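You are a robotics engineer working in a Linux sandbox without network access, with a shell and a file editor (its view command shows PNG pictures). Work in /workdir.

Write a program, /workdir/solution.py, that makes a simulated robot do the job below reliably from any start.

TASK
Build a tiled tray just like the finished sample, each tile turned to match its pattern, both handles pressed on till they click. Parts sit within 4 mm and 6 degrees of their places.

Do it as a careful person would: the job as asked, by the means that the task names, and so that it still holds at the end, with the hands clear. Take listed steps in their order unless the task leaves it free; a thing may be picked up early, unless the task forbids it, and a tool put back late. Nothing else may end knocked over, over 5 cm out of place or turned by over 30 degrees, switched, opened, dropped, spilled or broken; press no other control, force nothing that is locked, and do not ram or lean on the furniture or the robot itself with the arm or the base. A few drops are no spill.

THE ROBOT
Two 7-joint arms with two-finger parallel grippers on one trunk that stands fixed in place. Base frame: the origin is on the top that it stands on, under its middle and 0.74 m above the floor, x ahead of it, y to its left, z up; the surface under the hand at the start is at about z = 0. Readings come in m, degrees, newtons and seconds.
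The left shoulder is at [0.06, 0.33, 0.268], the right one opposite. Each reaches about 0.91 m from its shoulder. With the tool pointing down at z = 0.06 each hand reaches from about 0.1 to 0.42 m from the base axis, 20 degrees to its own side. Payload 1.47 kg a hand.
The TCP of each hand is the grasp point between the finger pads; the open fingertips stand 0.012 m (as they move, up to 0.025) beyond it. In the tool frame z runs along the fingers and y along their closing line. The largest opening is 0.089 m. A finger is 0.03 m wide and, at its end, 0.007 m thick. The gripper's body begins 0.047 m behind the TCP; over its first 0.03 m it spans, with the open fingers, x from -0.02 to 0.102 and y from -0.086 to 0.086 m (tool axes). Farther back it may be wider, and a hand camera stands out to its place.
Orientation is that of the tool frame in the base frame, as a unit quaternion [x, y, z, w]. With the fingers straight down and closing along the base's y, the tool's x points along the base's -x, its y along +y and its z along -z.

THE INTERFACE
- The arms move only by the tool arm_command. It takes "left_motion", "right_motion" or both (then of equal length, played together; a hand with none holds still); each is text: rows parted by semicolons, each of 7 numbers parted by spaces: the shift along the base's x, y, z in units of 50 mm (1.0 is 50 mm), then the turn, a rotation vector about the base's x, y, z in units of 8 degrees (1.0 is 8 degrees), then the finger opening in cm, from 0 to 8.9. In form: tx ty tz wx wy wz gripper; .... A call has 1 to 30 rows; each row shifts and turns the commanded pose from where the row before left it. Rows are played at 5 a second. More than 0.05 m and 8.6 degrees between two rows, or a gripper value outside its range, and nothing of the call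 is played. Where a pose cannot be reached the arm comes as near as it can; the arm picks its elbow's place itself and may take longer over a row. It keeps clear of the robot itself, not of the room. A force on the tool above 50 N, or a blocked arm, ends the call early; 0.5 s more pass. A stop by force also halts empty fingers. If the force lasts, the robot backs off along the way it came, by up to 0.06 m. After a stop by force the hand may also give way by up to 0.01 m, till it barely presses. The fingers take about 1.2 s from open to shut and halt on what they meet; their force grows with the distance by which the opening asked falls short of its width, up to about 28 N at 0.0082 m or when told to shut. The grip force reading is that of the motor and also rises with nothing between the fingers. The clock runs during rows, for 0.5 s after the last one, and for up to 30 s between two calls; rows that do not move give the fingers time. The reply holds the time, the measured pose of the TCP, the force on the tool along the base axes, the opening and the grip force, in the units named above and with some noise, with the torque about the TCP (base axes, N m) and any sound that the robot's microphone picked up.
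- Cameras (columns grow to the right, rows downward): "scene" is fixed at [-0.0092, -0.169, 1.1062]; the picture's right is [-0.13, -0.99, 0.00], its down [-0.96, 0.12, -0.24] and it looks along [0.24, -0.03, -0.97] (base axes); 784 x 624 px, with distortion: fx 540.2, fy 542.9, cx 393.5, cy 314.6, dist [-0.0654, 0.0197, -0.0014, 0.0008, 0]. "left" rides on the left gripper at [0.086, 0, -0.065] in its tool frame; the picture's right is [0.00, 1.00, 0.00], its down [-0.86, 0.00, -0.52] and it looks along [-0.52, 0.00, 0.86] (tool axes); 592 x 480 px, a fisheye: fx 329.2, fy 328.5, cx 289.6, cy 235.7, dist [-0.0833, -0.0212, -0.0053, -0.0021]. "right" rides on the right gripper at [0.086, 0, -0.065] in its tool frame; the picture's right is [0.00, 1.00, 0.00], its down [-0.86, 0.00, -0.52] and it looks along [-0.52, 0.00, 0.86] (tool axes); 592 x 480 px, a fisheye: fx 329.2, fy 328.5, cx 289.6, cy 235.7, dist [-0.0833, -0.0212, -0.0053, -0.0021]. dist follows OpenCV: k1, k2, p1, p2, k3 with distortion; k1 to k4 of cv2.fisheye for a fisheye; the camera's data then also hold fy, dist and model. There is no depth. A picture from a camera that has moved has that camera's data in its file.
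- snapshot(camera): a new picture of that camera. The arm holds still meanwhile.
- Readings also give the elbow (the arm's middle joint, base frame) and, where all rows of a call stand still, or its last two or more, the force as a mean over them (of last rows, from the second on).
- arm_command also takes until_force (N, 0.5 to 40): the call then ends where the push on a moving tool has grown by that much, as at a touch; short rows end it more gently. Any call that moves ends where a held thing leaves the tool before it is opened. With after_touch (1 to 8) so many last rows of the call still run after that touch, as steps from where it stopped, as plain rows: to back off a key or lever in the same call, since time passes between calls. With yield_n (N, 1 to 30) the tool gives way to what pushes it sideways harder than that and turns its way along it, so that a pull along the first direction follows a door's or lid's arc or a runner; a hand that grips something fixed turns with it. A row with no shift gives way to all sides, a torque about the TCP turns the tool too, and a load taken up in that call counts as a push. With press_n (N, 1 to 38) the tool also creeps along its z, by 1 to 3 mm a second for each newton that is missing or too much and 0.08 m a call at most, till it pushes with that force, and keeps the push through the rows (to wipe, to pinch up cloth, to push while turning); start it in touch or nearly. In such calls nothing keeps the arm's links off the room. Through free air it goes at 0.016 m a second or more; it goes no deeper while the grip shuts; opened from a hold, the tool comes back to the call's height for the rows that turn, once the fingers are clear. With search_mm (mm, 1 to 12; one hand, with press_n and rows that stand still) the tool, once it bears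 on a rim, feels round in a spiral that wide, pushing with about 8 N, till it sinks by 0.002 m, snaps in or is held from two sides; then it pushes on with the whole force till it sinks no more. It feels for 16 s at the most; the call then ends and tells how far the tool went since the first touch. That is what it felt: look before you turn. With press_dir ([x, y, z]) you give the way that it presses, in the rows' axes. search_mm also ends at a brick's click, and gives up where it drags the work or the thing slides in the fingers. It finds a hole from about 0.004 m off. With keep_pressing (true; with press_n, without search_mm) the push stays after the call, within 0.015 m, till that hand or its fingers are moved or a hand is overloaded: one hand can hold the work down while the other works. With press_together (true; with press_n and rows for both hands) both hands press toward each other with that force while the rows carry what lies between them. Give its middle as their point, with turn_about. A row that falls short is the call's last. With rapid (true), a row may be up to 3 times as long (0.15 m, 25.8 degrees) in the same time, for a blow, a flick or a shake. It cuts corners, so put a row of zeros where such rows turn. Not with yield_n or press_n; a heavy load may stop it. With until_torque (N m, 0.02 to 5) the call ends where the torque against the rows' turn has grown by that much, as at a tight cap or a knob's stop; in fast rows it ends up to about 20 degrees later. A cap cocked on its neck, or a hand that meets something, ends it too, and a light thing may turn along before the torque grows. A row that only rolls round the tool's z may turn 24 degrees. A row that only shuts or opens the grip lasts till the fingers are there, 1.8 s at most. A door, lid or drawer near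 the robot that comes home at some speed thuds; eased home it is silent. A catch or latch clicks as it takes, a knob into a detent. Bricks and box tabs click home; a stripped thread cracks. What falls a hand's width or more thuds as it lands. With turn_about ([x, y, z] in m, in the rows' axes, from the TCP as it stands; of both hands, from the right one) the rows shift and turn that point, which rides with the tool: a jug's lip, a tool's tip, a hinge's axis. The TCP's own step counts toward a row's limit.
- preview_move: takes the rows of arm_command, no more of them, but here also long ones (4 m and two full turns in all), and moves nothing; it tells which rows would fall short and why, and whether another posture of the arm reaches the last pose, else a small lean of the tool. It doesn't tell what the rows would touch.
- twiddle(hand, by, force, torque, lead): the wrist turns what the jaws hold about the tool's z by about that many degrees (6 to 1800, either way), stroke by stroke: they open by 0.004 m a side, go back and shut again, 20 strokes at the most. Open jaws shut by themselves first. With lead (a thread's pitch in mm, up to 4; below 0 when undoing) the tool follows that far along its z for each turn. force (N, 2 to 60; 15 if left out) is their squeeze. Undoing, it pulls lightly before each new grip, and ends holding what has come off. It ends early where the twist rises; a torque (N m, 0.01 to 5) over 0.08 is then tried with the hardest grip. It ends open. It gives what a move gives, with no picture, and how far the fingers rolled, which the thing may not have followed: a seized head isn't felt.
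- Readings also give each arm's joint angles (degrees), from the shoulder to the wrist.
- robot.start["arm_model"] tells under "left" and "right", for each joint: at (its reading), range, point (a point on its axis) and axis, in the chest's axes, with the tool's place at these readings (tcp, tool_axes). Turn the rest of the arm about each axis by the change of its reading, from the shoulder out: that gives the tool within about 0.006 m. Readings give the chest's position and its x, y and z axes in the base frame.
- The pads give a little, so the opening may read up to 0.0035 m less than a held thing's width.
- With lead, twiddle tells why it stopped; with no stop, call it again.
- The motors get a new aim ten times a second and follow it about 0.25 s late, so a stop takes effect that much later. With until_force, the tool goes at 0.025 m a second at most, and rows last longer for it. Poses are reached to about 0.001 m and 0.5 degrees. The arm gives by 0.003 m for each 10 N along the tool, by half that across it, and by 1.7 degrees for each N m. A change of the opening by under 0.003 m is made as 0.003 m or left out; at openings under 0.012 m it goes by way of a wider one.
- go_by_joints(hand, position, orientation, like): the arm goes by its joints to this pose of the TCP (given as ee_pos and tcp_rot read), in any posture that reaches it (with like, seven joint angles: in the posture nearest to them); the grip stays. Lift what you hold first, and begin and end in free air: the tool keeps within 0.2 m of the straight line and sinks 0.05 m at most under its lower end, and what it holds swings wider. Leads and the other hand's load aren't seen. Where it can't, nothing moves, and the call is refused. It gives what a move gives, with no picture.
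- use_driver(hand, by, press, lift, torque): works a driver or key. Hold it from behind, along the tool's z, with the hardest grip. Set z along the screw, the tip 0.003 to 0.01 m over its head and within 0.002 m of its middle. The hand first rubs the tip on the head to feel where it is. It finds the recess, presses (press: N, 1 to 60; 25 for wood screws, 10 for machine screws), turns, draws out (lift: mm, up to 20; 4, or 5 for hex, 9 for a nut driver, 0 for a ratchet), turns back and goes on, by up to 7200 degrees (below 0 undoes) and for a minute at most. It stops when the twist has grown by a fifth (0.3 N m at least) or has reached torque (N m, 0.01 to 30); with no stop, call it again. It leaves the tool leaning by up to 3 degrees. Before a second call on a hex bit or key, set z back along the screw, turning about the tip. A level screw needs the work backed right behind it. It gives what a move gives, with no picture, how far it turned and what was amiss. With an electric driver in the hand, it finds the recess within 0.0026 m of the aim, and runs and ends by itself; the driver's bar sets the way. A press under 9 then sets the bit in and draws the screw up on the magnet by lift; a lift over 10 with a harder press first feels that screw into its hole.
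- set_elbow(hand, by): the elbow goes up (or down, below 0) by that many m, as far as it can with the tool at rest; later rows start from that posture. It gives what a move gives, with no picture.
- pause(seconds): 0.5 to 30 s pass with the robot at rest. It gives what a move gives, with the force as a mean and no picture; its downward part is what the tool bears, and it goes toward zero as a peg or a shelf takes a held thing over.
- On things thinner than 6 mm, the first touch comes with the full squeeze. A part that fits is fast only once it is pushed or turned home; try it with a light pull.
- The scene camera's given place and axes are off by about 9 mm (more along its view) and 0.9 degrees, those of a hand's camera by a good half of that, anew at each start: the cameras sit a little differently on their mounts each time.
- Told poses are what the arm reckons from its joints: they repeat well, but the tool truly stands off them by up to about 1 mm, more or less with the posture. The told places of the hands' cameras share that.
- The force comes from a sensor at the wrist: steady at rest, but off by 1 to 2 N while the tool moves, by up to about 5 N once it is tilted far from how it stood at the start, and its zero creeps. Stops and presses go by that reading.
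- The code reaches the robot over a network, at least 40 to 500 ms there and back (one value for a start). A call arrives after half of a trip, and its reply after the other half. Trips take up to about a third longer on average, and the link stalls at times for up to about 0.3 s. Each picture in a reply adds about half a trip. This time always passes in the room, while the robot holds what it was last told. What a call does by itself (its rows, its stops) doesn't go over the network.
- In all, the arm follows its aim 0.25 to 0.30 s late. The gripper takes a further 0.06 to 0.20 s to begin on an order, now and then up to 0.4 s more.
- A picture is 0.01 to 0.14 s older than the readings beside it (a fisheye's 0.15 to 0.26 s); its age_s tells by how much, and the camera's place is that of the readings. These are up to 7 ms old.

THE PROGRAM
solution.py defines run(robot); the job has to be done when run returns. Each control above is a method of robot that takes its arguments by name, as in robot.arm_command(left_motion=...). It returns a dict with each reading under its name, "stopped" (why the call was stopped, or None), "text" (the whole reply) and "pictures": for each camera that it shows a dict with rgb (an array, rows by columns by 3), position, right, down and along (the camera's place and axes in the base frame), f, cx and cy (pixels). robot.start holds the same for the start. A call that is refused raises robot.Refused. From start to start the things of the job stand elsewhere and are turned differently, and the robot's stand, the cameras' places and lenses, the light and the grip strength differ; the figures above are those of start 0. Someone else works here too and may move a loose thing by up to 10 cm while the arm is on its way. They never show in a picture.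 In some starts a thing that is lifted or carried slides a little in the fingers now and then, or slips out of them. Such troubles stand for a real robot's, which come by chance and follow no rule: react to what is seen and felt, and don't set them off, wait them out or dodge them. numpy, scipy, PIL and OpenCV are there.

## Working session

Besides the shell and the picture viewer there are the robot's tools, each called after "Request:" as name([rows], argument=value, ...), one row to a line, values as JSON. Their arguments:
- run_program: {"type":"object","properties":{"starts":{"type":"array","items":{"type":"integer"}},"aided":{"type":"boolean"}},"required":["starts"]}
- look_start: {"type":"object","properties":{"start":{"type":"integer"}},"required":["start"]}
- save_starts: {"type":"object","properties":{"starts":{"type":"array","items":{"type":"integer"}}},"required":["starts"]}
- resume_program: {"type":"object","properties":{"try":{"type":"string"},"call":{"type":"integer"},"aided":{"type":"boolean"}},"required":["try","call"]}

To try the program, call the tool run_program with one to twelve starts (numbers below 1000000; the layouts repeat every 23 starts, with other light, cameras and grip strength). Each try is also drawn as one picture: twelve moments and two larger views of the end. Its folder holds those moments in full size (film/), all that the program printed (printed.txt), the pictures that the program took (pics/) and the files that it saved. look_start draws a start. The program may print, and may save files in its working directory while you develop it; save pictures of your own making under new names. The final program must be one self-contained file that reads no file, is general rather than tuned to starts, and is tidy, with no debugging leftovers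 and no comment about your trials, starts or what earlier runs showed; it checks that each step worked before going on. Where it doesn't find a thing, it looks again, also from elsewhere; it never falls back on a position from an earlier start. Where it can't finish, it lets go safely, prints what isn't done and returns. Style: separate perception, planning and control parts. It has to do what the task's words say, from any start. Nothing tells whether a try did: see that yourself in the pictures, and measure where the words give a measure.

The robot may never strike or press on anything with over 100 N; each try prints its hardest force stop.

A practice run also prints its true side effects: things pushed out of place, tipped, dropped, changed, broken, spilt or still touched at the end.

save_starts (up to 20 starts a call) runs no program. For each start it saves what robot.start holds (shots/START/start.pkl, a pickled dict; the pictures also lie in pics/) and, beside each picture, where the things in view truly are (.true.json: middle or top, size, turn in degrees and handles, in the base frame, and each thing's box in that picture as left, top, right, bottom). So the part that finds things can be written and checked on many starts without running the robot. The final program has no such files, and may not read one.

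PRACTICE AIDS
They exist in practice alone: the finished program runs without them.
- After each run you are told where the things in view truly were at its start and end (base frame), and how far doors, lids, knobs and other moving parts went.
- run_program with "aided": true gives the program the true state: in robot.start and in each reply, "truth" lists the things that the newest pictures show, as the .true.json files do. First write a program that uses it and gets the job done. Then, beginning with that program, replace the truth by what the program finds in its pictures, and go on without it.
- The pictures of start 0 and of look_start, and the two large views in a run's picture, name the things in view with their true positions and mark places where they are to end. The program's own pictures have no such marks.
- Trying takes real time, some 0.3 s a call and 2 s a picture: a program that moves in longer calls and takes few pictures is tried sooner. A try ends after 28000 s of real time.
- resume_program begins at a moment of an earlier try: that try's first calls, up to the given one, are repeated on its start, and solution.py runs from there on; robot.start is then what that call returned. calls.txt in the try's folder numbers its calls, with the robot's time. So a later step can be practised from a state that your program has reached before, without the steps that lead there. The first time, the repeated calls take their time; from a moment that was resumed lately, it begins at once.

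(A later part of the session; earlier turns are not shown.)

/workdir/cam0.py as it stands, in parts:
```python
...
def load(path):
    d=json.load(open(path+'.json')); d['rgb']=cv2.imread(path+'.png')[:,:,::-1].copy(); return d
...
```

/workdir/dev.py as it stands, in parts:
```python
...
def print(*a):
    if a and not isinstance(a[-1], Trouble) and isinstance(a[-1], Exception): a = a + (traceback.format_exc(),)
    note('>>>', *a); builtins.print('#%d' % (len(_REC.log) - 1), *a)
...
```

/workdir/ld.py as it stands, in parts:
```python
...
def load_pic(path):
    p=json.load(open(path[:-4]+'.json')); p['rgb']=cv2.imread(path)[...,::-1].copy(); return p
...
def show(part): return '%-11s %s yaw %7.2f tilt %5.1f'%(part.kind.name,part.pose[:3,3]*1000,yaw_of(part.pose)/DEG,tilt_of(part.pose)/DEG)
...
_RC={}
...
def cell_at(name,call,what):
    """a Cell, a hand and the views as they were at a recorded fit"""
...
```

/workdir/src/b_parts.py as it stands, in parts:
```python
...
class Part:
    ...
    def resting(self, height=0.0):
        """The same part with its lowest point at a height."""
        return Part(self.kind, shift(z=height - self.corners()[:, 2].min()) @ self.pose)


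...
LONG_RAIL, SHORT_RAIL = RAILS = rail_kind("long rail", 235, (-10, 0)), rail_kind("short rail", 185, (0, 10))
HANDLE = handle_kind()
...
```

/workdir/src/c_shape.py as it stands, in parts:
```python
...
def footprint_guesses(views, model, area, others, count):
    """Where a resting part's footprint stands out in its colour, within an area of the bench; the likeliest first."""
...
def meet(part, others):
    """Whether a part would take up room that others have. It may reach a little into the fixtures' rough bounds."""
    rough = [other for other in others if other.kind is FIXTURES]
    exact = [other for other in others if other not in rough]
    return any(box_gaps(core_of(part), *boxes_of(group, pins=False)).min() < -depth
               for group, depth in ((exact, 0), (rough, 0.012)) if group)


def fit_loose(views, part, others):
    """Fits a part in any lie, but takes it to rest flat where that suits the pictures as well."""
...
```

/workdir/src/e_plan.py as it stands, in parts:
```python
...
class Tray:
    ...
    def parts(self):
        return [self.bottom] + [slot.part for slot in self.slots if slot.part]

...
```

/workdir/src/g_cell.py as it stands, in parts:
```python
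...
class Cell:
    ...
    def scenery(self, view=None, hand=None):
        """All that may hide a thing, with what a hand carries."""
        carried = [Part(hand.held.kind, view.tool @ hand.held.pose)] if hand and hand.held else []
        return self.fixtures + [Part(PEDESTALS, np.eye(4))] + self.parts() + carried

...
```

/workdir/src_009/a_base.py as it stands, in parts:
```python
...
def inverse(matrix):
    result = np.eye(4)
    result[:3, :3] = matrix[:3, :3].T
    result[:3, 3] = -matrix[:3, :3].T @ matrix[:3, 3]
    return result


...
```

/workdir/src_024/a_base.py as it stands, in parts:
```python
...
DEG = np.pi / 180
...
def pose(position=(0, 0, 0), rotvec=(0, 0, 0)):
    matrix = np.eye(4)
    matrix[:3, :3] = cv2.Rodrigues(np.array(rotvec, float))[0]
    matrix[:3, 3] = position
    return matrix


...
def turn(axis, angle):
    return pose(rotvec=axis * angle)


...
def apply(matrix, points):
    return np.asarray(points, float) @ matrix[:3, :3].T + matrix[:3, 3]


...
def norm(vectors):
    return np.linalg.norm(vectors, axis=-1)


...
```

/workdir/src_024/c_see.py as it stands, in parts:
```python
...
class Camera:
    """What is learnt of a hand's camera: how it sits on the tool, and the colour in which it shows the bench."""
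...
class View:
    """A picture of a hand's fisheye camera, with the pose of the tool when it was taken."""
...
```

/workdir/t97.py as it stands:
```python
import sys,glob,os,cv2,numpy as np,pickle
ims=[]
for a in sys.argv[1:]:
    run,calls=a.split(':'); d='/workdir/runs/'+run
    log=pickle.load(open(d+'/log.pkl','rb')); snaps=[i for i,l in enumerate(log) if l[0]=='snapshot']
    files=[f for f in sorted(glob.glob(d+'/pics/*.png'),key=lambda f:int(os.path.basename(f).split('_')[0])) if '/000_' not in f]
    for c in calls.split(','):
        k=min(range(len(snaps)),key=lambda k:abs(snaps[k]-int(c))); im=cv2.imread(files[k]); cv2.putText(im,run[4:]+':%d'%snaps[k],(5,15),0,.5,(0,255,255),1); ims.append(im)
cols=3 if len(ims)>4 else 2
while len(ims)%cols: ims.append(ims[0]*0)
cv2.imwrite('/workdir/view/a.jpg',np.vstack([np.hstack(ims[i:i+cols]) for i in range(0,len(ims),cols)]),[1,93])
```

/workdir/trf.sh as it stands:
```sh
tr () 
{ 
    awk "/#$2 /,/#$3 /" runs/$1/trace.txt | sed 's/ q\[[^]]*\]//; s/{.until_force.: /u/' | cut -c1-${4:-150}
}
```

View /workdir/view/a.jpg

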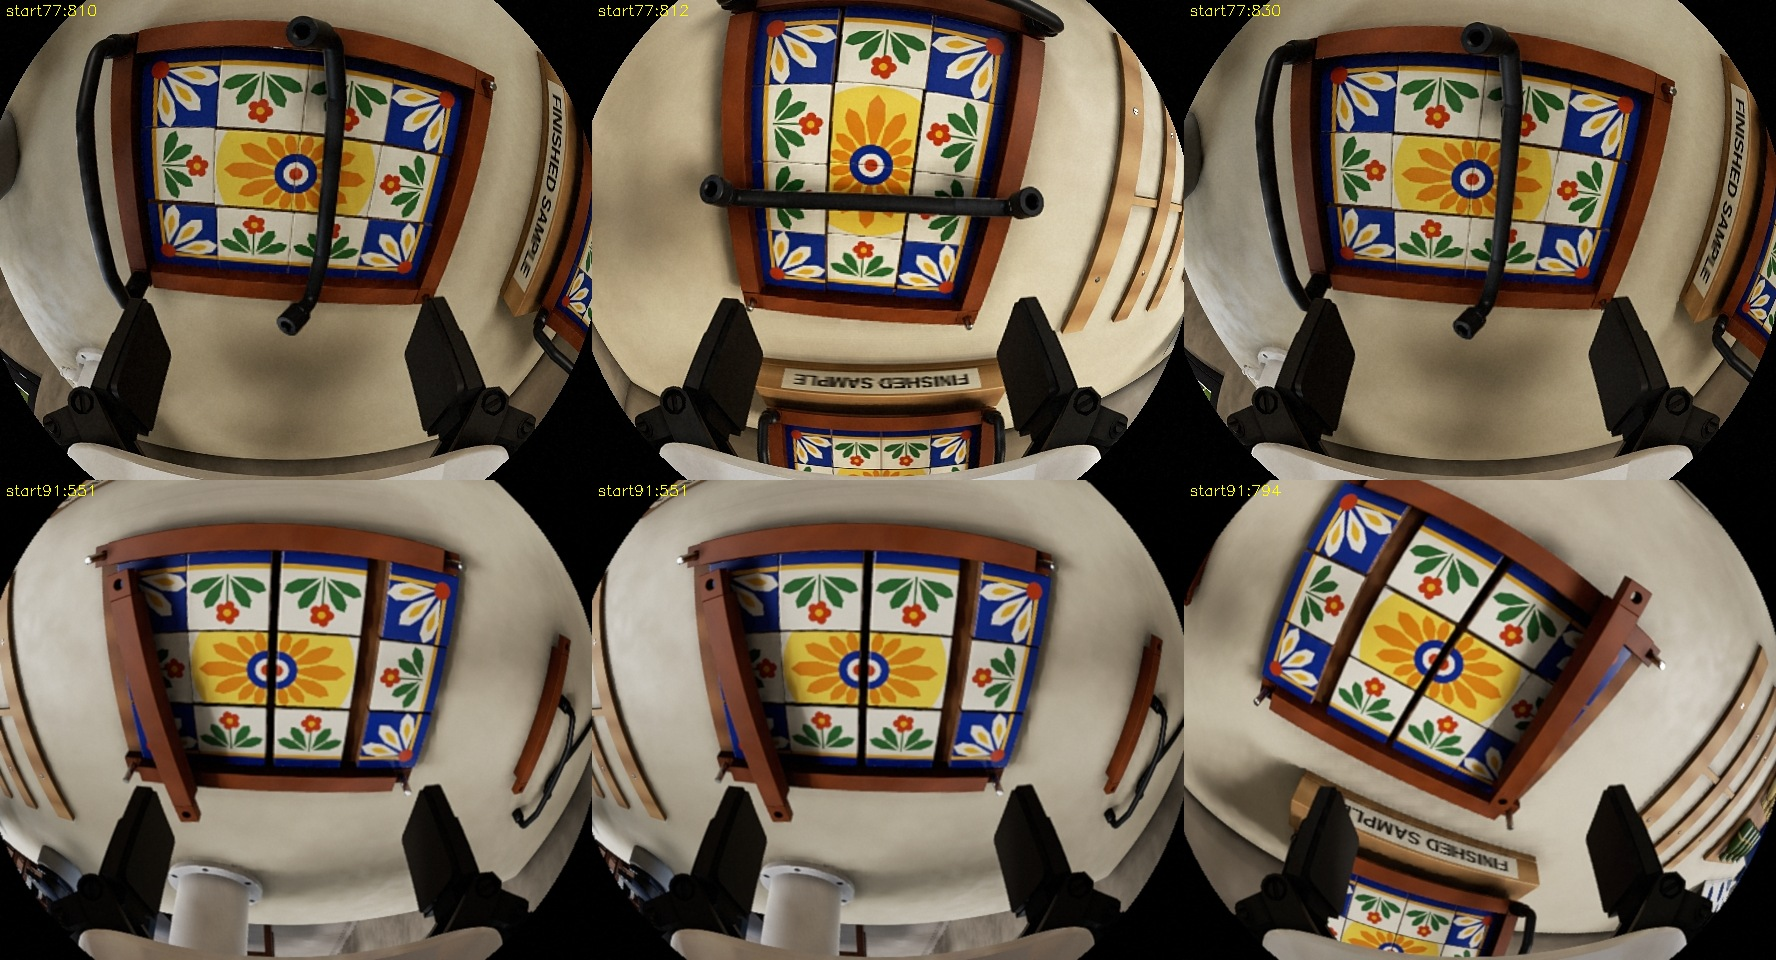

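```bash
cd /workdir && cat >> ld.py <<'EOF'
class LazyViews(dict):
    def __init__(s,d):
        s.log=pickle.load(open(d+'/log.pkl','rb')); s.fits,cams=pickle.load(open(d+'/fits.pkl','rb')); s.cams={}
        for side,(m,w) in cams.items(): s.cams[side]=Camera(); s.cams[side].mount,s.cams[side].white=m,w
        files=[f for f in sorted(glob.glob(d+'/pics/*.png'),key=lambda f:int(os.path.basename(f).split('_')[0])) if '/000_' not in f]
        s.where={}; last=None
        for i,(name,kw,r) in enumerate(s.log):
            if isinstance(r,str): continue
            if 'right_ee_pos' in r: last=r
            if name=='snapshot': s.where[i]=(files.pop(0),kw['camera'],last)
    def __missing__(s,i):
        f,c,last=s.where[i]; return View(load_pic(f),s.cams[c],last[c+'_ee_pos'],last[c+'_gripper_width'])
def load_run(name):
    if name not in _RC: vs=LazyViews('/workdir/runs/'+name); _RC[name]=vs,vs.fits
    return _RC[name]
EOF
cat > t98.py <<'EOF'
exec(open('/workdir/ld.py').read())
c,h,views=cell_at('026_start77',848,'take_stock')
t=time.time(); others=c.scenery()
print([p.kind.name for p in c.tray.parts()][-4:])
for label,oth in (('with tiles',others),('no tiles',[o for o in others if o.kind not in TILES])):
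  for roll in (95,-95,130,-130,155,-155,180):
    for height in (.017,):
        m=Part(HANDLE,turn(X,roll*DEG)).resting(height)
        gs=footprint_guesses(views,m,c.area,oth,7)
        gs=[g for g in gs if norm(g.pose[:2,3]-(.33,-.055))<.05]
        for g in gs:
            p,match=fit_loose(views,g,oth); print(label,roll,show(g),'->',show(p),'%.2f'%match,meet(p,oth),'%.0f'%(time.time()-t),flush=True)
EOF
timeout 280 python t98.py > o1.txt 2>&1 &
cat > t99.py <<'EOF'
exec(open('/workdir/ld.py').read())
vs,fits=load_run('026_start91'); calls=[c for n,c,f in fits if n=='take_stock' and 540<c<700]; print(calls)
for call in calls[:3]:
  c,h,views=cell_at('026_start91',call,'take_stock')
  t=time.time(); oth=[o for o in c.scenery() if o.kind not in TILES and o.kind is not SHORT_RAIL]; B=c.tray.bottom.pose
  for roll in (0,180):
        m=Part(SHORT_RAIL,turn(X,roll*DEG)).resting(.02)
        gs=footprint_guesses(views,m,c.area,oth,7)
        print(call,roll,[ (apply(inverse(B),g.pose[:3,3])[:2]*1000).round().tolist() for g in gs])
        gs=[g for g in gs if norm(g.pose[:2,3]-B[:2,3])<.13]
        for g in gs:
            p,match=fit_loose(views,g,oth); print('   ',show(g),'->',show(p),'%.2f'%match,meet(p,oth),'%.0f'%(time.time()-t),flush=True)
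EOF
timeout 280 python t99.py > o2.txt 2>&1; wait; cat o1.txt o2.txt; grep -E "loose short" runs/026_start91/trace.txt | tail -12
```

```text
['border tile', 'short rail', 'short rail', 'handle']
with tiles 95 handle      [326.   -74.36  22.96] yaw   84.00 tilt  95.0 -> handle      [325.78 -70.18  28.  ] yaw   86.78 tilt  93.2 0.28 True 1
with tiles 95 handle      [329.   -44.36  22.96] yaw   88.00 tilt  95.0 -> handle      [327.42 -47.96  23.11] yaw   87.17 tilt  95.0 0.36 True 2
with tiles 95 handle      [323.   -95.36  22.96] yaw   84.00 tilt  95.0 -> handle      [323.65 -92.63  27.45] yaw   84.23 tilt  94.9 0.13 True 3
with tiles -95 handle      [326.   -74.36  22.96] yaw  -96.00 tilt  95.0 -> handle      [325.78 -70.18  28.  ] yaw  -93.22 tilt  93.2 0.28 True 4
with tiles -95 handle      [329.   -44.36  22.96] yaw  -92.00 tilt  95.0 -> handle      [327.42 -47.96  23.11] yaw  -92.83 tilt  95.0 0.36 True 6
with tiles -95 handle      [323.   -95.36  22.96] yaw  -96.00 tilt  95.0 -> handle      [323.65 -92.63  27.45] yaw  -95.77 tilt  94.9 0.13 True 6
with tiles 130 handle      [329.   -44.36  22.3 ] yaw   88.00 tilt 130.0 -> handle      [326.42 -55.1   28.24] yaw   86.95 tilt 146.2 0.96 False 7
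with tiles 130 handle      [326.   -74.36  22.3 ] yaw   84.00 tilt 130.0 -> handle      [328.96 -68.25  22.82] yaw   87.27 tilt 136.2 0.38 True 8
with tiles 130 handle      [323.   -95.36  22.3 ] yaw   84.00 tilt 130.0 -> handle      [323.64 -91.5   25.01] yaw   83.87 tilt 128.6 0.13 True 9
with tiles -130 handle      [329.   -44.36  22.3 ] yaw  -92.00 tilt 130.0 -> handle      [326.45 -55.09  28.26] yaw  -93.06 tilt 146.1 0.97 False 10
with tiles -130 handle      [326.   -74.36  22.3 ] yaw  -96.00 tilt 130.0 -> handle      [328.92 -68.79  22.69] yaw  -92.74 tilt 136.2 0.36 True 10
with tiles -130 handle      [323.   -95.36  22.3 ] yaw  -96.00 tilt 130.0 -> handle      [323.64 -91.5   25.01] yaw  -96.13 tilt 128.6 0.13 True 11
with tiles 155 handle      [326.   -47.36  22.3 ] yaw   88.00 tilt 155.0 -> handle      [326.48 -55.08  27.71] yaw   86.95 tilt 146.8 0.96 False 12
with tiles 155 handle      [326.   -74.36  22.3 ] yaw   84.00 tilt 155.0 -> handle      [326.19 -63.18  25.77] yaw   86.09 tilt 149.2 0.47 True 13
with tiles 155 handle      [323.   -95.36  22.3 ] yaw   84.00 tilt 155.0 -> handle      [322.37 -94.89  25.3 ] yaw   83.54 tilt 154.0 0.10 True 13
with tiles -155 handle      [326.   -47.36  22.3 ] yaw  -92.00 tilt 155.0 -> handle      [326.48 -55.08  27.71] yaw  -93.05 tilt 146.8 0.96 False 14
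with tiles -155 handle      [326.   -74.36  22.3 ] yaw  -96.00 tilt 155.0 -> handle      [328.09 -64.58  21.77] yaw  -95.11 tilt 148.8 0.55 True 15
with tiles -155 handle      [323.   -95.36  22.3 ] yaw  -96.00 tilt 155.0 -> handle      [322.37 -94.89  25.3 ] yaw  -96.46 tilt 154.0 0.10 True 15
with tiles 180 handle      [326.   -44.36  22.3 ] yaw   88.00 tilt 180.0 -> handle      [326.62 -46.02  27.45] yaw   87.55 tilt 173.4 0.13 True 16
with tiles 180 handle      [323.   -74.36  22.3 ] yaw   84.00 tilt 180.0 -> handle      [323.8  -73.86  26.35] yaw   84.59 tilt 175.6 0.12 True 17
with tiles 180 handle      [323.   -95.36  22.3 ] yaw   84.00 tilt 180.0 -> handle      [323.84 -95.29  27.69] yaw   85.85 tilt 179.5 0.08 True 18
no tiles 95 handle      [326.   -74.36  22.96] yaw   84.00 tilt  95.0 -> handle      [325.78 -70.18  28.  ] yaw   86.78 tilt  93.2 0.28 True 19
no tiles 95 handle      [329.   -44.36  22.96] yaw   88.00 tilt  95.0 -> handle      [326.84 -48.12  28.15] yaw   87.00 tilt  94.0 0.22 True 19
no tiles 95 handle      [323.   -95.36  22.96] yaw   84.00 tilt  95.0 -> handle      [323.64 -92.64  27.46] yaw   84.22 tilt  94.9 0.13 True 20
no tiles -95 handle      [326.   -74.36  22.96] yaw  -96.00 tilt  95.0 -> handle      [325.78 -70.18  28.  ] yaw  -93.22 tilt  93.2 0.28 True 21
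no tiles -95 handle      [329.   -44.36  22.96] yaw  -92.00 tilt  95.0 -> handle      [326.84 -48.12  28.15] yaw  -93.00 tilt  94.0 0.22 True 21
no tiles -95 handle      [323.   -95.36  22.96] yaw  -96.00 tilt  95.0 -> handle      [323.64 -92.64  27.46] yaw  -95.78 tilt  94.9 0.13 True 22
no tiles 130 handle      [329.   -44.36  22.3 ] yaw   88.00 tilt 130.0 -> handle      [326.42 -55.1   28.24] yaw   86.95 tilt 146.2 0.96 False 23
no tiles 130 handle      [326.   -74.36  22.3 ] yaw   84.00 tilt 130.0 -> handle      [328.96 -68.25  22.81] yaw   87.26 tilt 136.2 0.38 True 24
no tiles 130 handle      [323.   -95.36  22.3 ] yaw   84.00 tilt 130.0 -> handle      [323.64 -91.5   25.01] yaw   83.87 tilt 128.6 0.13 True 24
no tiles -130 handle      [329.   -44.36  22.3 ] yaw  -92.00 tilt 130.0 -> handle      [326.45 -55.09  28.26] yaw  -93.06 tilt 146.1 0.97 False 25
no tiles -130 handle      [326.   -74.36  22.3 ] yaw  -96.00 tilt 130.0 -> handle      [328.92 -68.79  22.69] yaw  -92.74 tilt 136.2 0.36 True 26
no tiles -130 handle      [323.   -95.36  22.3 ] yaw  -96.00 tilt 130.0 -> handle      [323.64 -91.5   25.01] yaw  -96.13 tilt 128.6 0.13 True 26
no tiles 155 handle      [326.   -47.36  22.3 ] yaw   88.00 tilt 155.0 -> handle      [326.48 -55.08  27.71] yaw   86.95 tilt 146.8 0.96 False 27
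no tiles 155 handle      [326.   -74.36  22.3 ] yaw   84.00 tilt 155.0 -> handle      [326.19 -63.18  25.77] yaw   86.09 tilt 149.2 0.47 True 27
no tiles 155 handle      [323.   -95.36  22.3 ] yaw   84.00 tilt 155.0 -> handle      [322.37 -94.89  25.3 ] yaw   83.54 tilt 154.0 0.10 True 28
no tiles -155 handle      [326.   -47.36  22.3 ] yaw  -92.00 tilt 155.0 -> handle      [326.48 -55.08  27.71] yaw  -93.05 tilt 146.8 0.96 False 29
no tiles -155 handle      [326.   -74.36  22.3 ] yaw  -96.00 tilt 155.0 -> handle      [328.   -65.02  22.03] yaw  -95.04 tilt 148.7 0.55 True 29
no tiles -155 handle      [323.   -95.36  22.3 ] yaw  -96.00 tilt 155.0 -> handle      [322.37 -94.89  25.3 ] yaw  -96.46 tilt 154.0 0.10 True 30
no tiles 180 handle      [326.   -44.36  22.3 ] yaw   88.00 tilt 180.0 -> handle      [326.62 -46.02  27.45] yaw   87.55 tilt 173.4 0.13 True 31
no tiles 180 handle      [323.   -74.36  22.3 ] yaw   84.00 tilt 180.0 -> handle      [323.8  -73.86  26.35] yaw   84.59 tilt 175.6 0.12 True 31
no tiles 180 handle      [323.   -95.36  22.3 ] yaw   84.00 tilt 180.0 -> handle      [323.84 -95.29  27.69] yaw   85.85 tilt 179.5 0.08 True 32
[569, 589, 610, 630, 650, 671, 691]
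569 0 [[-17.0, -79.0], [14.0, -80.0], [9.0, 85.0], [-9.0, 84.0], [73.0, 4.0], [69.0, 28.0], [-54.0, 85.0]]
    short rail  [ 440.   -433.12   30.  ] yaw   88.00 tilt   0.0 -> short rail  [ 446.15 -432.23   18.09] yaw   87.37 tilt   0.0 0.40 True 1
    short rail  [ 443.   -403.12   30.  ] yaw   88.00 tilt   0.0 -> short rail  [ 446.14 -403.76   18.9 ] yaw   87.48 tilt   1.1 0.15 True 2
    short rail  [ 278.   -400.12   30.  ] yaw   88.00 tilt   0.0 -> short rail  [ 277.97 -400.64   18.33] yaw   87.19 tilt   0.0 0.86 True 3
    short rail  [ 278.   -418.12   30.  ] yaw   88.00 tilt   0.0 -> short rail  [ 277.05 -417.05   18.19] yaw   87.12 tilt   0.0 0.81 True 4
    short rail  [ 362.   -340.12   30.  ] yaw    8.00 tilt   0.0 -> short rail  [ 356.6  -338.68   32.64] yaw    7.43 tilt   3.9 0.27 False 5
    short rail  [ 338.   -343.12   30.  ] yaw    8.00 tilt   0.0 -> short rail  [ 345.68 -339.77   32.93] yaw    7.32 tilt   4.6 0.90 False 5
    short rail  [ 275.   -463.12   30.  ] yaw   88.00 tilt   0.0 -> short rail  [ 274.9  -462.51   18.21] yaw   87.26 tilt   0.0 0.01 True 6
569 180 [[-17.0, -79.0], [14.0, -80.0], [9.0, 85.0], [-9.0, 84.0], [73.0, 4.0], [69.0, 28.0], [-54.0, 85.0]]
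    short rail  [ 440.   -433.12   30.  ] yaw   88.00 tilt 180.0 -> short rail  [ 445.99 -433.61   18.33] yaw   87.46 tilt 180.0 0.99 True 7
    short rail  [ 443.   -403.12   30.  ] yaw   88.00 tilt 180.0 -> short rail  [ 446.59 -403.37   19.43] yaw   87.59 tilt 177.9 0.90 True 7
    short rail  [ 278.   -400.12   30.  ] yaw   88.00 tilt 180.0 -> short rail  [ 277.8  -400.37   18.28] yaw   87.06 tilt 180.0 0.86 True 8
    short rail  [ 278.   -418.12   30.  ] yaw   88.00 tilt 180.0 -> short rail  [ 276.84 -418.14   18.22] yaw   87.02 tilt 180.0 0.82 True 9
    short rail  [ 362.   -340.12   30.  ] yaw    8.00 tilt 180.0 -> short rail  [ 362.17 -337.39   32.31] yaw    7.30 tilt 178.2 0.21 True 9
    short rail  [ 338.   -343.12   30.  ] yaw    8.00 tilt 180.0 -> short rail  [ 344.38 -339.73   35.46] yaw    7.44 tilt 171.6 0.85 False 10
    short rail  [ 275.   -463.12   30.  ] yaw   88.00 tilt 180.0 -> short rail  [ 274.72 -462.26   18.22] yaw   87.69 tilt 180.0 0.01 True 11
589 0 [[12.0, 85.0], [-9.0, 84.0], [72.0, 10.0], [13.0, -77.0], [-14.0, -79.0], [68.0, 36.0], [-54.0, 85.0]]
    short rail  [ 278.   -397.12   30.  ] yaw   88.00 tilt   0.0 -> short rail  [ 277.65 -399.79   17.94] yaw   87.17 tilt   0.0 0.82 True 1
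    short rail  [ 278.   -418.12   30.  ] yaw   88.00 tilt   0.0 -> short rail  [ 276.73 -417.54   17.86] yaw   87.18 tilt   0.0 0.75 True 2
    short rail  [ 356.   -340.12   30.  ] yaw    4.00 tilt   0.0 -> short rail  [ 356.88 -338.35   32.21] yaw    7.33 tilt   4.8 0.40 True 3
    short rail  [ 440.   -403.12   30.  ] yaw   88.00 tilt   0.0 -> short rail  [ 447.56 -407.64   17.95] yaw   87.35 tilt   0.0 0.92 True 3
    short rail  [ 440.   -430.12   30.  ] yaw   88.00 tilt   0.0 -> short rail  [ 446.59 -428.38   17.93] yaw   87.34 tilt   0.0 0.93 True 4
    short rail  [ 329.   -343.12   30.  ] yaw    4.00 tilt   0.0 -> short rail  [ 329.59 -341.79   34.46] yaw    7.35 tilt   4.9 0.13 False 5
    short rail  [ 275.   -463.12   30.  ] yaw   88.00 tilt   0.0 -> short rail  [ 275.37 -464.35   18.18] yaw   88.37 tilt   0.0 0.01 True 6
589 180 [[12.0, 85.0], [-9.0, 84.0], [72.0, 10.0], [13.0, -77.0], [-14.0, -79.0], [68.0, 36.0], [-54.0, 85.0]]
    short rail  [ 278.   -397.12   30.  ] yaw   88.00 tilt 180.0 -> short rail  [ 277.75 -397.05   18.07] yaw   87.23 tilt 180.0 0.74 True 7
    short rail  [ 278.   -418.12   30.  ] yaw   88.00 tilt 180.0 -> short rail  [ 276.72 -417.97   18.03] yaw   87.20 tilt 180.0 0.79 True 8
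    short rail  [ 356.   -340.12   30.  ] yaw    4.00 tilt 180.0 -> short rail  [ 355.48 -338.27   32.17] yaw    7.07 tilt 175.4 0.26 True 9
    short rail  [ 440.   -403.12   30.  ] yaw   88.00 tilt 180.0 -> short rail  [ 447.98 -403.32   18.07] yaw   87.25 tilt 180.0 0.92 True 9
    short rail  [ 440.   -430.12   30.  ] yaw   88.00 tilt 180.0 -> short rail  [ 446.69 -430.23   18.1 ] yaw   87.32 tilt 180.0 0.94 True 10
    short rail  [ 329.   -343.12   30.  ] yaw    4.00 tilt 180.0 -> short rail  [ 329.31 -341.79   34.67] yaw    7.36 tilt 175.3 0.18 False 10
    short rail  [ 275.   -463.12   30.  ] yaw   88.00 tilt 180.0 -> short rail  [ 274.73 -463.13   18.12] yaw   87.86 tilt 180.0 0.03 True 11
610 0 [[-11.0, -81.0], [7.0, -80.0], [72.0, 7.0], [68.0, 31.0], [-18.0, 84.0], [-54.0, 85.0], [-271.0, 30.0]]
    short rail  [ 443.   -427.12   30.  ] yaw   88.00 tilt   0.0 -> short rail  [ 446.29 -425.98   18.33] yaw   87.21 tilt   0.0 0.98 True 1
    short rail  [ 443.   -409.12   30.  ] yaw   88.00 tilt   0.0 -> short rail  [ 447.1  -408.31   18.4 ] yaw   87.08 tilt   0.0 0.92 True 1
    short rail  [ 359.   -340.12   30.  ] yaw    8.00 tilt   0.0 -> short rail  [ 358.18 -337.57   31.85] yaw    7.29 tilt   4.6 0.34 True 1
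    short rail  [ 335.   -343.12   30.  ] yaw    8.00 tilt   0.0 -> short rail  [ 338.89 -340.93   31.52] yaw    8.04 tilt   3.1 0.16 True 2
    short rail  [ 278.   -427.12   30.  ] yaw   88.00 tilt   0.0 -> short rail  [ 278.39 -425.86   20.75] yaw   85.85 tilt   2.8 0.46 True 2
    short rail  [ 275.   -463.12   30.  ] yaw   88.00 tilt   0.0 -> short rail  [ 275.35 -462.74   18.57] yaw   87.41 tilt   0.0 0.01 True 3
610 180 [[-11.0, -81.0], [7.0, -80.0], [72.0, 7.0], [68.0, 31.0], [-18.0, 84.0], [-54.0, 85.0], [-271.0, 30.0]]
    short rail  [ 443.   -427.12   30.  ] yaw   88.00 tilt 180.0 -> short rail  [ 446.05 -426.96   18.58] yaw   87.19 tilt 180.0 0.96 True 4
    short rail  [ 443.   -409.12   30.  ] yaw   88.00 tilt 180.0 -> short rail  [ 446.94 -409.15   18.59] yaw   87.08 tilt 180.0 0.82 True 5
    short rail  [ 359.   -340.12   30.  ] yaw    8.00 tilt 180.0 -> short rail  [ 360.8  -338.06   29.46] yaw    7.85 tilt 177.7 0.32 True 5
    short rail  [ 335.   -343.12   30.  ] yaw    8.00 tilt 180.0 -> short rail  [ 334.52 -342.61   29.67] yaw    9.17 tilt 177.8 0.18 True 6
    short rail  [ 278.   -427.12   30.  ] yaw   88.00 tilt 180.0 -> short rail  [ 276.93 -426.79   18.53] yaw   87.28 tilt 180.0 0.65 True 6
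    short rail  [ 275.   -463.12   30.  ] yaw   88.00 tilt 180.0 -> short rail  [ 276.52 -462.52   18.61] yaw   89.26 tilt 180.0 0.02 True 7
          loose short rail [ 344.1  -339.55   32.87] y6.49 t4.3
          loose short rail [ 319.76 -681.77    9.87] y0.58 t0.0
          loose short rail [ 320.23 -682.09    9.89] y0.62 t0.0
          loose short rail [ 319.94 -682.      9.37] y0.66 t0.0
          loose short rail [ 346.28 -339.55   32.32] y6.96 t5.6
          loose short rail [ 320.25 -681.93    9.85] y0.62 t0.0
          loose short rail [ 320.15 -682.2     9.84] y0.54 t0.0
          loose short rail [ 320.33 -681.91    9.03] y0.63 t0.0
          loose short rail [ 345.5  -340.09   33.2 ] y7.17 t4.5
          loose short rail [ 320.06 -682.02    9.57] y0.63 t0.0
          loose short rail [ 320.22 -682.21    9.88] y0.53 t0.0
          loose short rail [ 345.73 -339.61   33.93] y7.25 t4.8
```

```bash
cd /workdir && . trf.sh; tr 026_start80 155 265 | grep -v -E "snap|go_ r|fit_outlines" | cut -c1-150 | grep -v -E "rail|handle" | head -70; echo ......; tr 026_start80 352 650 | grep -E "Setback|^[A-Z]|take_stock|loose border|fit_loose" | cut -c1-150
```

```text
   #155 t334 arm l p[369.6 261.2  34.1] F[-0.5, 0.3, 1.6] w50.0/26   
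   #156 t336 arm l p[369.5 261.7  88.4] F[-0.3, 0.4, 0.3] w50.0/25   
MOUNT 
   #157 t338 go_ l p[390.5 133.8  92.5] F[-0.3, 0.8, 0.2] w37.2/0 offlike 51 stopped (left hand): the held thing left the tool; the commanded pose is 
>>> Setback: a corner tile is not in the left hand
RECOVER 
   #158 t339 arm l p[391.1 133.7  92.9] F[-0.6, 0.2, 0.6] w39.9/0   
   #159 t340 arm l p[390.9 133.9 107.3] F[-0.5, 0.3, 0.7] w39.9/0   
   #160 t343 go_ l p[161.8 612.2 299.8] F[-0.5, 0.3, 0.8] w39.9/0 offlike 1  
   #161 t345 arm r p[ 342.2 -432.2  299.6] F[0.2, -0.1, -0.2] w88.7/0   
       take_stock <g missing ['corner tile']
          rack [  0.   341.08   0.  ] y0.00 t0.0
          tray bottom [310.26  46.24   7.64] y-170.32 t0.0
          loose border tile [366.17 438.81  16.65] y4.57 t0.1
          loose border tile [463.02 346.82  16.71] y-92.25 t0.1
          loose border tile [445.72 261.33  16.69] y-88.92 t0.0
          loose border tile [192.89 260.92  17.05] y-174.67 t0.0
          loose border tile [197.09 347.01  16.69] y77.59 t0.1
          loose border tile [199.69 435.79  16.51] y-2.63 t0.0
          loose flower tile [284.91 261.09  16.64] y-0.30 t0.0
          loose corner tile [450.8  440.47  16.91] y84.74 t0.0
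          loose corner tile [284.72 348.63  16.51] y3.30 t0.0
          loose corner tile [284.93 435.52  16.86] y91.52 t0.0
          loose flower tile [369.96 348.41  16.75] y3.21 t0.0
       take_stock <g missing ['corner tile']
          rack [  0.   341.08   0.  ] y0.00 t0.0
          tray bottom [310.38  46.4    7.61] y-170.29 t0.1
          loose border tile [196.87 346.62  16.71] y77.78 t0.1
          loose border tile [445.65 261.33  16.65] y-88.81 t0.1
          loose border tile [199.8  435.3   16.82] y-2.48 t0.0
          loose border tile [366.16 438.73  16.85] y4.57 t0.0
          loose border tile [463.02 346.91  16.72] y-92.21 t0.1
          loose border tile [192.57 261.04  16.92] y-174.50 t0.1
          loose corner tile [284.74 348.21  16.77] y3.14 t0.0
          loose corner tile [284.81 435.44  16.69] y91.44 t0.0
          loose flower tile [284.79 261.11  16.75] y-0.27 t0.0
          loose flower tile [369.89 348.36  16.65] y3.34 t0.0
          loose corner tile [450.77 440.52  16.91] y84.87 t0.1
       take_stock <g missing []
          rack [  0.   341.08   0.  ] y0.00 t0.0
          tray bottom [310.2   46.2    7.43] y-170.30 t0.1
          loose border tile [366.43 438.76  16.24] y4.59 t0.0
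          loose border tile [196.85 346.6   16.28] y77.76 t0.0
          loose border tile [199.77 435.39  16.38] y-2.50 t0.1
          loose border tile [463.1  346.93  16.73] y-92.18 t0.1
          loose border tile [445.47 261.18  17.63] y-88.97 t0.1
          loose border tile [192.55 261.07  16.85] y-174.46 t0.0
          loose corner tile [284.85 348.17  16.39] y3.18 t0.1
          loose corner tile [284.91 435.41  16.45] y91.38 t0.1
          loose flower tile [370.04 348.26  16.44] y3.40 t0.0
          loose corner tile [451.09 440.69  16.54] y84.92 t0.2
          loose flower tile [284.88 261.05  16.45] y-0.30 t0.0
          loose corner tile [389.28 124.76  25.31] y-5.42 t14.9
SHIFT_ASIDE 
DRAG_FREE 
>>> Setback: no hand can get at a corner tile
RECOVER 
       take_stock <g missing []
          rack [  0.   341.08   0.  ] y0.00 t0.0
          tray bottom [310.52  46.36   7.63] y-170.29 t0.0
          loose border tile [445.84 261.1   17.48] y-88.85 t0.0
          loose border tile [463.35 347.11  16.79] y-92.30 t0.1
          loose border tile [193.15 260.92  17.01] y-174.69 t0.0
          loose border tile [197.82 346.11  17.43] y77.61 t0.0
          loose flower tile [285.24 261.04  16.9 ] y-0.33 t0.0
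          loose flower tile [370.25 348.09  17.19] y3.44 t0.0
          loose border tile [200.54 434.51  17.23] y-2.35 t0.1
          loose corner tile [285.11 348.04  16.66] y3.34 t0.0
          loose corner tile [388.51 123.68  29.19] y3.31 t34.4
          loose corner tile [451.11 440.53  17.24] y84.77 t0.1
......
SET_DOWN 
>>> Setback: a border tile is not in the left hand
RECOVER 
       take_stock <g missing ['border tile']
          loose border tile [366.44 438.75  18.05] y4.56 t0.0
          loose border tile [463.18 346.98  16.39] y-92.31 t0.1
          loose border tile [196.36 347.25  16.14] y77.71 t0.0
          loose border tile [192.23 261.26  16.37] y-174.55 t0.0
          loose border tile [199.48 436.14  16.28] y-2.58 t0.0
       take_stock <g missing ['border tile']
          loose border tile [196.8  346.77  16.32] y77.70 t0.0
          loose border tile [199.7  435.61  16.38] y-2.51 t0.1
          loose border tile [366.32 438.92  17.01] y4.58 t0.0
          loose border tile [463.25 346.92  16.37] y-92.32 t0.1
          loose border tile [192.21 260.92  16.27] y-174.63 t0.1
       take_stock <g missing ['border tile']
          loose border tile [196.78 346.69  16.39] y77.70 t0.1
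          loose border tile [199.73 435.51  16.48] y-2.51 t0.1
          loose border tile [463.09 346.68  16.61] y-92.17 t0.1
          loose border tile [366.2  438.77  17.57] y4.62 t0.1
          loose border tile [192.42 261.21  16.58] y-174.68 t0.1
>>> Setback: could not see: border tile
RECOVER 
       take_stock <g missing ['border tile']
          loose border tile [366.01 438.79  16.92] y4.57 t0.0
          loose border tile [193.1  261.38  17.38] y-174.65 t0.0
          loose border tile [463.13 346.71  17.45] y-92.26 t0.1
          loose border tile [198.17 346.46  18.12] y77.63 t0.1
          loose border tile [200.53 435.3   17.67] y-2.47 t0.0
       take_stock <g missing []
          loose border tile [196.43 346.53  16.04] y77.77 t0.0
          loose border tile [199.48 435.42  16.19] y-2.51 t0.1
          loose border tile [366.1  438.41  16.9 ] y4.54 t0.0
          loose border tile [355.96 -63.67  26.41] y-79.24 t25.0
          loose border tile [463.11 346.74  16.62] y-92.23 t0.1
          loose border tile [192.19 260.82  16.2 ] y-174.63 t0.0
SHIFT_ASIDE 
PICK left border tile [355.96 -63.67  26.41] y-79.24 t25.0 cost 3.6 tilt 25 roll 0 along 0 open 62
       fit_loose <pick m0.56 border tile [356.14 -61.    22.25] y-78.48 t35.1 moved [ 0.18  2.67 -4.16]
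       fit_loose <pick m0.12 border tile [355.8  -61.33  24.87] y-79.19 t25.6 moved [-0.17  2.34 -1.53]
>>> Setback: a border tile is no longer where it was
RECOVER 
       take_stock <g missing ['border tile']
          loose border tile [366.23 438.84  16.7 ] y4.48 t0.0
          loose border tile [462.91 346.88  16.9 ] y-92.26 t0.0
          loose border tile [192.32 261.05  16.23] y-174.71 t0.0
          loose border tile [196.78 346.96  16.35] y77.78 t0.0
          loose border tile [199.39 435.92  16.21] y-2.53 t0.0
       take_stock <g missing ['border tile']
          loose border tile [366.25 438.83  16.65] y4.50 t0.0
          loose border tile [463.14 346.81  16.73] y-92.23 t0.1
          loose border tile [196.69 346.76  16.26] y77.84 t0.0
          loose border tile [192.51 260.78  16.77] y-174.67 t0.1
          loose border tile [199.46 435.9   16.09] y-2.48 t0.1
       take_stock <g missing ['border tile']
          loose border tile [199.48 435.62  16.12] y-2.49 t0.1
          loose border tile [196.63 346.64  16.26] y77.73 t0.0
          loose border tile [463.19 346.71  16.83] y-92.28 t0.1
          loose border tile [366.43 438.9   16.5 ] y4.64 t0.1
          loose border tile [192.33 260.92  16.59] y-174.61 t0.1
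>>> Setback: could not see: border tile
RECOVER 
       take_stock <g missing ['border tile']
          loose border tile [366.2  438.66  16.84] y4.57 t0.0
          loose border tile [463.08 346.76  16.68] y-92.22 t0.1
          loose border tile [196.5  346.91  16.11] y77.69 t0.0
          loose border tile [192.12 261.15  16.22] y-174.62 t0.0
          loose border tile [199.4  435.72  16.09] y-2.64 t0.1
       take_stock <g missing []
          loose border tile [196.58 346.55  16.45] y77.84 t0.0
          loose border tile [366.19 438.59  16.5 ] y4.53 t0.0
          loose border tile [463.   346.68  16.39] y-92.30 t0.1
          loose border tile [199.58 435.55  16.45] y-2.55 t0.0
          loose border tile [192.2  260.97  16.6 ] y-174.55 t0.0
          loose border tile [354.56 -57.88  12.97] y-79.86 t12.1
SHIFT_ASIDE 
PICK right border tile [354.56 -57.88  12.97] y-79.86 t12.1 cost 1.7 tilt 12 roll 0 along 0 open 62
       fit_loose <pick m-0.15 border tile [354.54 -58.07  13.63] y-80.81 t12.3 moved [-0.02 -0.19  0.66]
       fit_loose <pick m-0.03 border tile [356.25 -59.47  14.04] y-79.29 t11.8 moved [ 1.69 -1.59  1.07]
>>> Setback: a border tile is no longer where it was
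RECOVER 
       take_stock <g missing ['border tile']
          loose border tile [463.13 346.83  16.87] y-92.15 t0.1
          loose border tile [193.08 260.81  17.26] y-174.58 t0.0
          loose border tile [355.22 -63.4   25.99] y-80.47 t24.0
          loose border tile [197.22 346.52  16.8 ] y77.72 t0.0
          loose border tile [199.84 434.89  16.54] y-2.46 t0.0
       take_stock <g missing ['border tile']
          loose border tile [366.26 438.52  17.2 ] y4.59 t0.0
          loose border tile [463.03 346.81  16.88] y-92.21 t0.1
          loose border tile [196.73 346.79  16.42] y77.64 t0.0
          loose border tile [199.87 435.48  16.67] y-2.63 t0.1
          loose border tile [192.14 261.06  16.02] y-174.74 t0.1
       take_stock <g missing []
          loose border tile [366.26 438.51  17.21] y4.58 t0.1
          loose border tile [463.02 346.75  16.85] y-92.36 t0.1
          loose border tile [199.86 435.43  16.82] y-2.60 t0.1
          loose border tile [196.65 346.74  16.42] y77.60 t0.0
          loose border tile [192.05 261.03  16.23] y-174.60 t0.1
          loose border tile [355.   -60.92  23.67] y-76.12 t21.2
SHIFT_ASIDE 
PICK left border tile [355.   -60.92  23.67] y-76.12 t21.2 cost 3.8 tilt 21 roll 0 along 0 open 62
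       fit_loose <pick m0.93 border tile [356.72 -63.05  25.35] y-77.15 t30.5 moved [ 1.72 -2.13  1.69]
>>> Setback: a border tile is not in the left hand
RECOVER 
```

```bash
cd /workdir && python t97.py 026_start80:163,165,363,365,465,468 && . trf.sh; tr 026_start80 222 266 | grep -v -E "snap|go_ r|fit_outlines" | cut -c1-150 | grep -v -E "rail|handle|loose (border|flower)" | head -40; tr 026_start80 636 700 | grep -v -E "snap|go_ r|fit_outlines" | cut -c1-150 | grep -v -E "rail|handle|loose (corner|flower)" | head -40
```

```text
       take_stock <g missing []
          rack [  0.   341.08   0.  ] y0.00 t0.0
          tray bottom [310.52  46.36   7.63] y-170.29 t0.0
          loose corner tile [285.11 348.04  16.66] y3.34 t0.0
          loose corner tile [388.51 123.68  29.19] y3.31 t34.4
          loose corner tile [451.11 440.53  17.24] y84.77 t0.1
          loose corner tile [285.61 434.15  17.72] y91.23 t0.0
SHIFT_ASIDE 
PICK left corner tile [388.51 123.68  29.19] y3.31 t34.4 cost 4.4 tilt 20 roll 0 along 0 open 62
   #243 t594 arm l p[162.7 611.8 299.6] F[-0.5, 0.4, 0.8] w62.1/0   
   #244 t597 go_ l p[389.8 424.9 232.6] F[-0.5, 0.4, 0.8] w62.1/0 offlike 2  
   #245 t599 go_ l p[389.4 118.9 100.3] F[-0.3, 0.4, 0.9] w62.1/0 offlike 0  
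       fit_loose <pick m0.97 corner tile [388.94 122.68  30.18] y3.50 t42.5 moved [ 0.43 -1.    0.99]
   #247 t601 arm l p[390.  115.3  68.3] F[-0.1, 0.3, 0.8] w62.1/0   
   #248 t603 arm l p[389.7 115.6  45.6] F[-0.2, 0.3, 0.8] w62.1/0 u3}  
       feel <come_down [-0.01 -0.06 -0.66] [ 0.08  0.27 -0.11]
   #249 t605 arm l p[389.8 115.6  45.9] F[-0.1, 0.4, 1.4] w50.3/25   
   #250 t606 arm l p[389.3 115.6 100.6] F[-0.2, 0.3, 0.2] w50.3/25   
       fit_part <measure_held m0.95 moved [0.03 0.17 0.45] [ 1.24 -0.8  -0.04]
       fit_part <measure_held m0.95 moved [0.25 0.2  0.25] [ 0.79 -0.56 -0.18]
SET_DOWN 
   #252 t609 go_ l p[383.6 276.8 108.8] F[-0.3, 0.3, 0.4] w50.3/25 offlike 3  
   #253 t611 go_ l p[613.9 331.9  81.5] F[-0.3, 0.4, 0.3] w50.3/25 offlike 0  
   #254 t613 arm l p[614.5 331.4  51.5] F[0.1, 0.5, 0.2] w50.3/25   
   #255 t616 arm l p[614.4 331.4  25.7] F[-0.2, 0.4, 0.4] w50.3/25 u5}  
       feel <set_down [ 0.02 -0.11 -0.14] [ 0.18  0.2  -0.04]
   #256 t617 arm l p[614.4 331.4  25.6] F[-0.2, 0.4, 0.8] w58.0/0   
   #257 t618 arm l p[614.4 331.6  81.2] F[-0.5, 0.3, 0.8] w58.0/0   
FILL corner tile [-75.75  51.2 ] cpu 238
PICK left corner tile [619.96 331.02   9.38] y90.07 t0.3 cost 1.2 tilt 0 roll 0 along 0 open 62
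   #258 t620 arm l p[614.7 331.5  81. ] F[-0.3, 0.3, 0.8] w62.1/0   
   #259 t623 go_ l p[620.  331.1  79.5] F[-0.3, 0.5, 0.6] w62.1/0 offlike 1  
       fit_loose <pick m0.93 corner tile [619.66 330.69   8.41] y89.83 t0.0 moved [-0.29 -0.33 -0.96]
   #261 t625 arm l p[619.7 330.8  46. ] F[-0.2, 0.5, 0.9] w62.1/0   
   #262 t627 arm l p[619.6 330.9  24.5] F[-0.3, 0.5, 0.7] w62.1/0 u3}  
       feel <come_down [-0.06  0.22  0.26] [0.08 0.1  0.01]
   #263 t628 arm l p[619.7 330.8  24.6] F[-0.6, 0.5, 1.0] w50.0/25   
   #264 t630 arm l p[619.5 330.7  79.9] F[-0.3, 0.6, 0.7] w37.2/0  stopped in row 4 (left hand): the held thing left the tool; the commanded pose is n
>>> Setback: a corner tile is not in the left hand
RECOVER 
       take_stock <g missing []
          rack [  0.   341.08   0.  ] y0.00 t0.0
          tray bottom [310.25  46.21   7.42] y-170.49 t0.1
          corner tile [414.02  11.98  17.11] y-80.26 t0.1
          loose border tile [366.26 438.51  17.21] y4.58 t0.1
          loose border tile [463.02 346.75  16.85] y-92.36 t0.1
          loose border tile [199.86 435.43  16.82] y-2.60 t0.1
          loose border tile [196.65 346.74  16.42] y77.60 t0.0
          loose border tile [192.05 261.03  16.23] y-174.60 t0.1
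          loose border tile [355.   -60.92  23.67] y-76.12 t21.2
SHIFT_ASIDE 
PICK left border tile [355.   -60.92  23.67] y-76.12 t21.2 cost 3.8 tilt 21 roll 0 along 0 open 62
   #641 t1641 go_ l p[482.3 167.2 303. ] F[0.0, 0.4, 0.3] w62.1/0 offlike 3  
   #642 t1643 go_ l p[361.3 -62.3  94.2] F[0.2, 0.3, 0.2] w62.1/0 offlike 1  
       fit_loose <pick m0.93 border tile [356.72 -63.05  25.35] y-77.15 t30.5 moved [ 1.72 -2.13  1.69]
   #644 t1646 arm l p[361.5 -69.9  61.1] F[-0.1, 0.6, 0.5] w62.1/0   
   #645 t1648 arm l p[361.5 -69.4  38.7] F[-0.1, 0.7, 0.3] w62.1/0 u3}  
       feel <come_down [-0.12 -0.   -0.29] [ 0.08  0.19 -0.15]
   #646 t1650 arm l p[361.7 -69.6  39.1] F[0.6, 0.1, 1.5] w39.9/1   
>>> Setback: a border tile is not in the left hand
RECOVER 
   #647 t1651 arm l p[361.7 -69.6  39.1] F[-0.1, 0.5, 0.4] w44.0/0   
   #648 t1652 arm l p[361.4 -69.3  89.3] F[-0.2, 0.5, 0.2] w44.0/0   
   #649 t1655 go_ l p[392.6 366.1 415.1] F[0.0, 0.2, 0.3] w44.0/0 offlike 0  
   #650 t1657 go_ l p[162.8 611.8 299.8] F[-0.1, 0.4, 0.4] w44.0/0 offlike 1  
       take_stock <g missing ['border tile']
          rack [  0.   341.08   0.  ] y0.00 t0.0
          tray bottom [310.36  46.62   7.29] y-170.36 t0.1
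          corner tile [414.38  12.21  16.08] y-80.38 t0.1
          loose border tile [366.48 438.75  17.26] y4.52 t0.0
          loose border tile [463.26 346.93  16.6 ] y-92.19 t0.0
          loose border tile [196.73 347.13  16.05] y77.51 t0.0
          loose border tile [199.68 435.94  16.05] y-2.62 t0.1
          loose border tile [192.34 261.37  16.19] y-174.68 t0.0
       take_stock <g missing ['border tile']
          rack [  0.   341.08   0.  ] y0.00 t0.0
          tray bottom [309.93  46.46   7.14] y-170.49 t0.1
          corner tile [413.97  12.15  16.64] y-80.39 t0.1
          loose border tile [199.47 435.92  16.08] y-2.58 t0.0
          loose border tile [196.5  346.94  16.08] y77.65 t0.0
```

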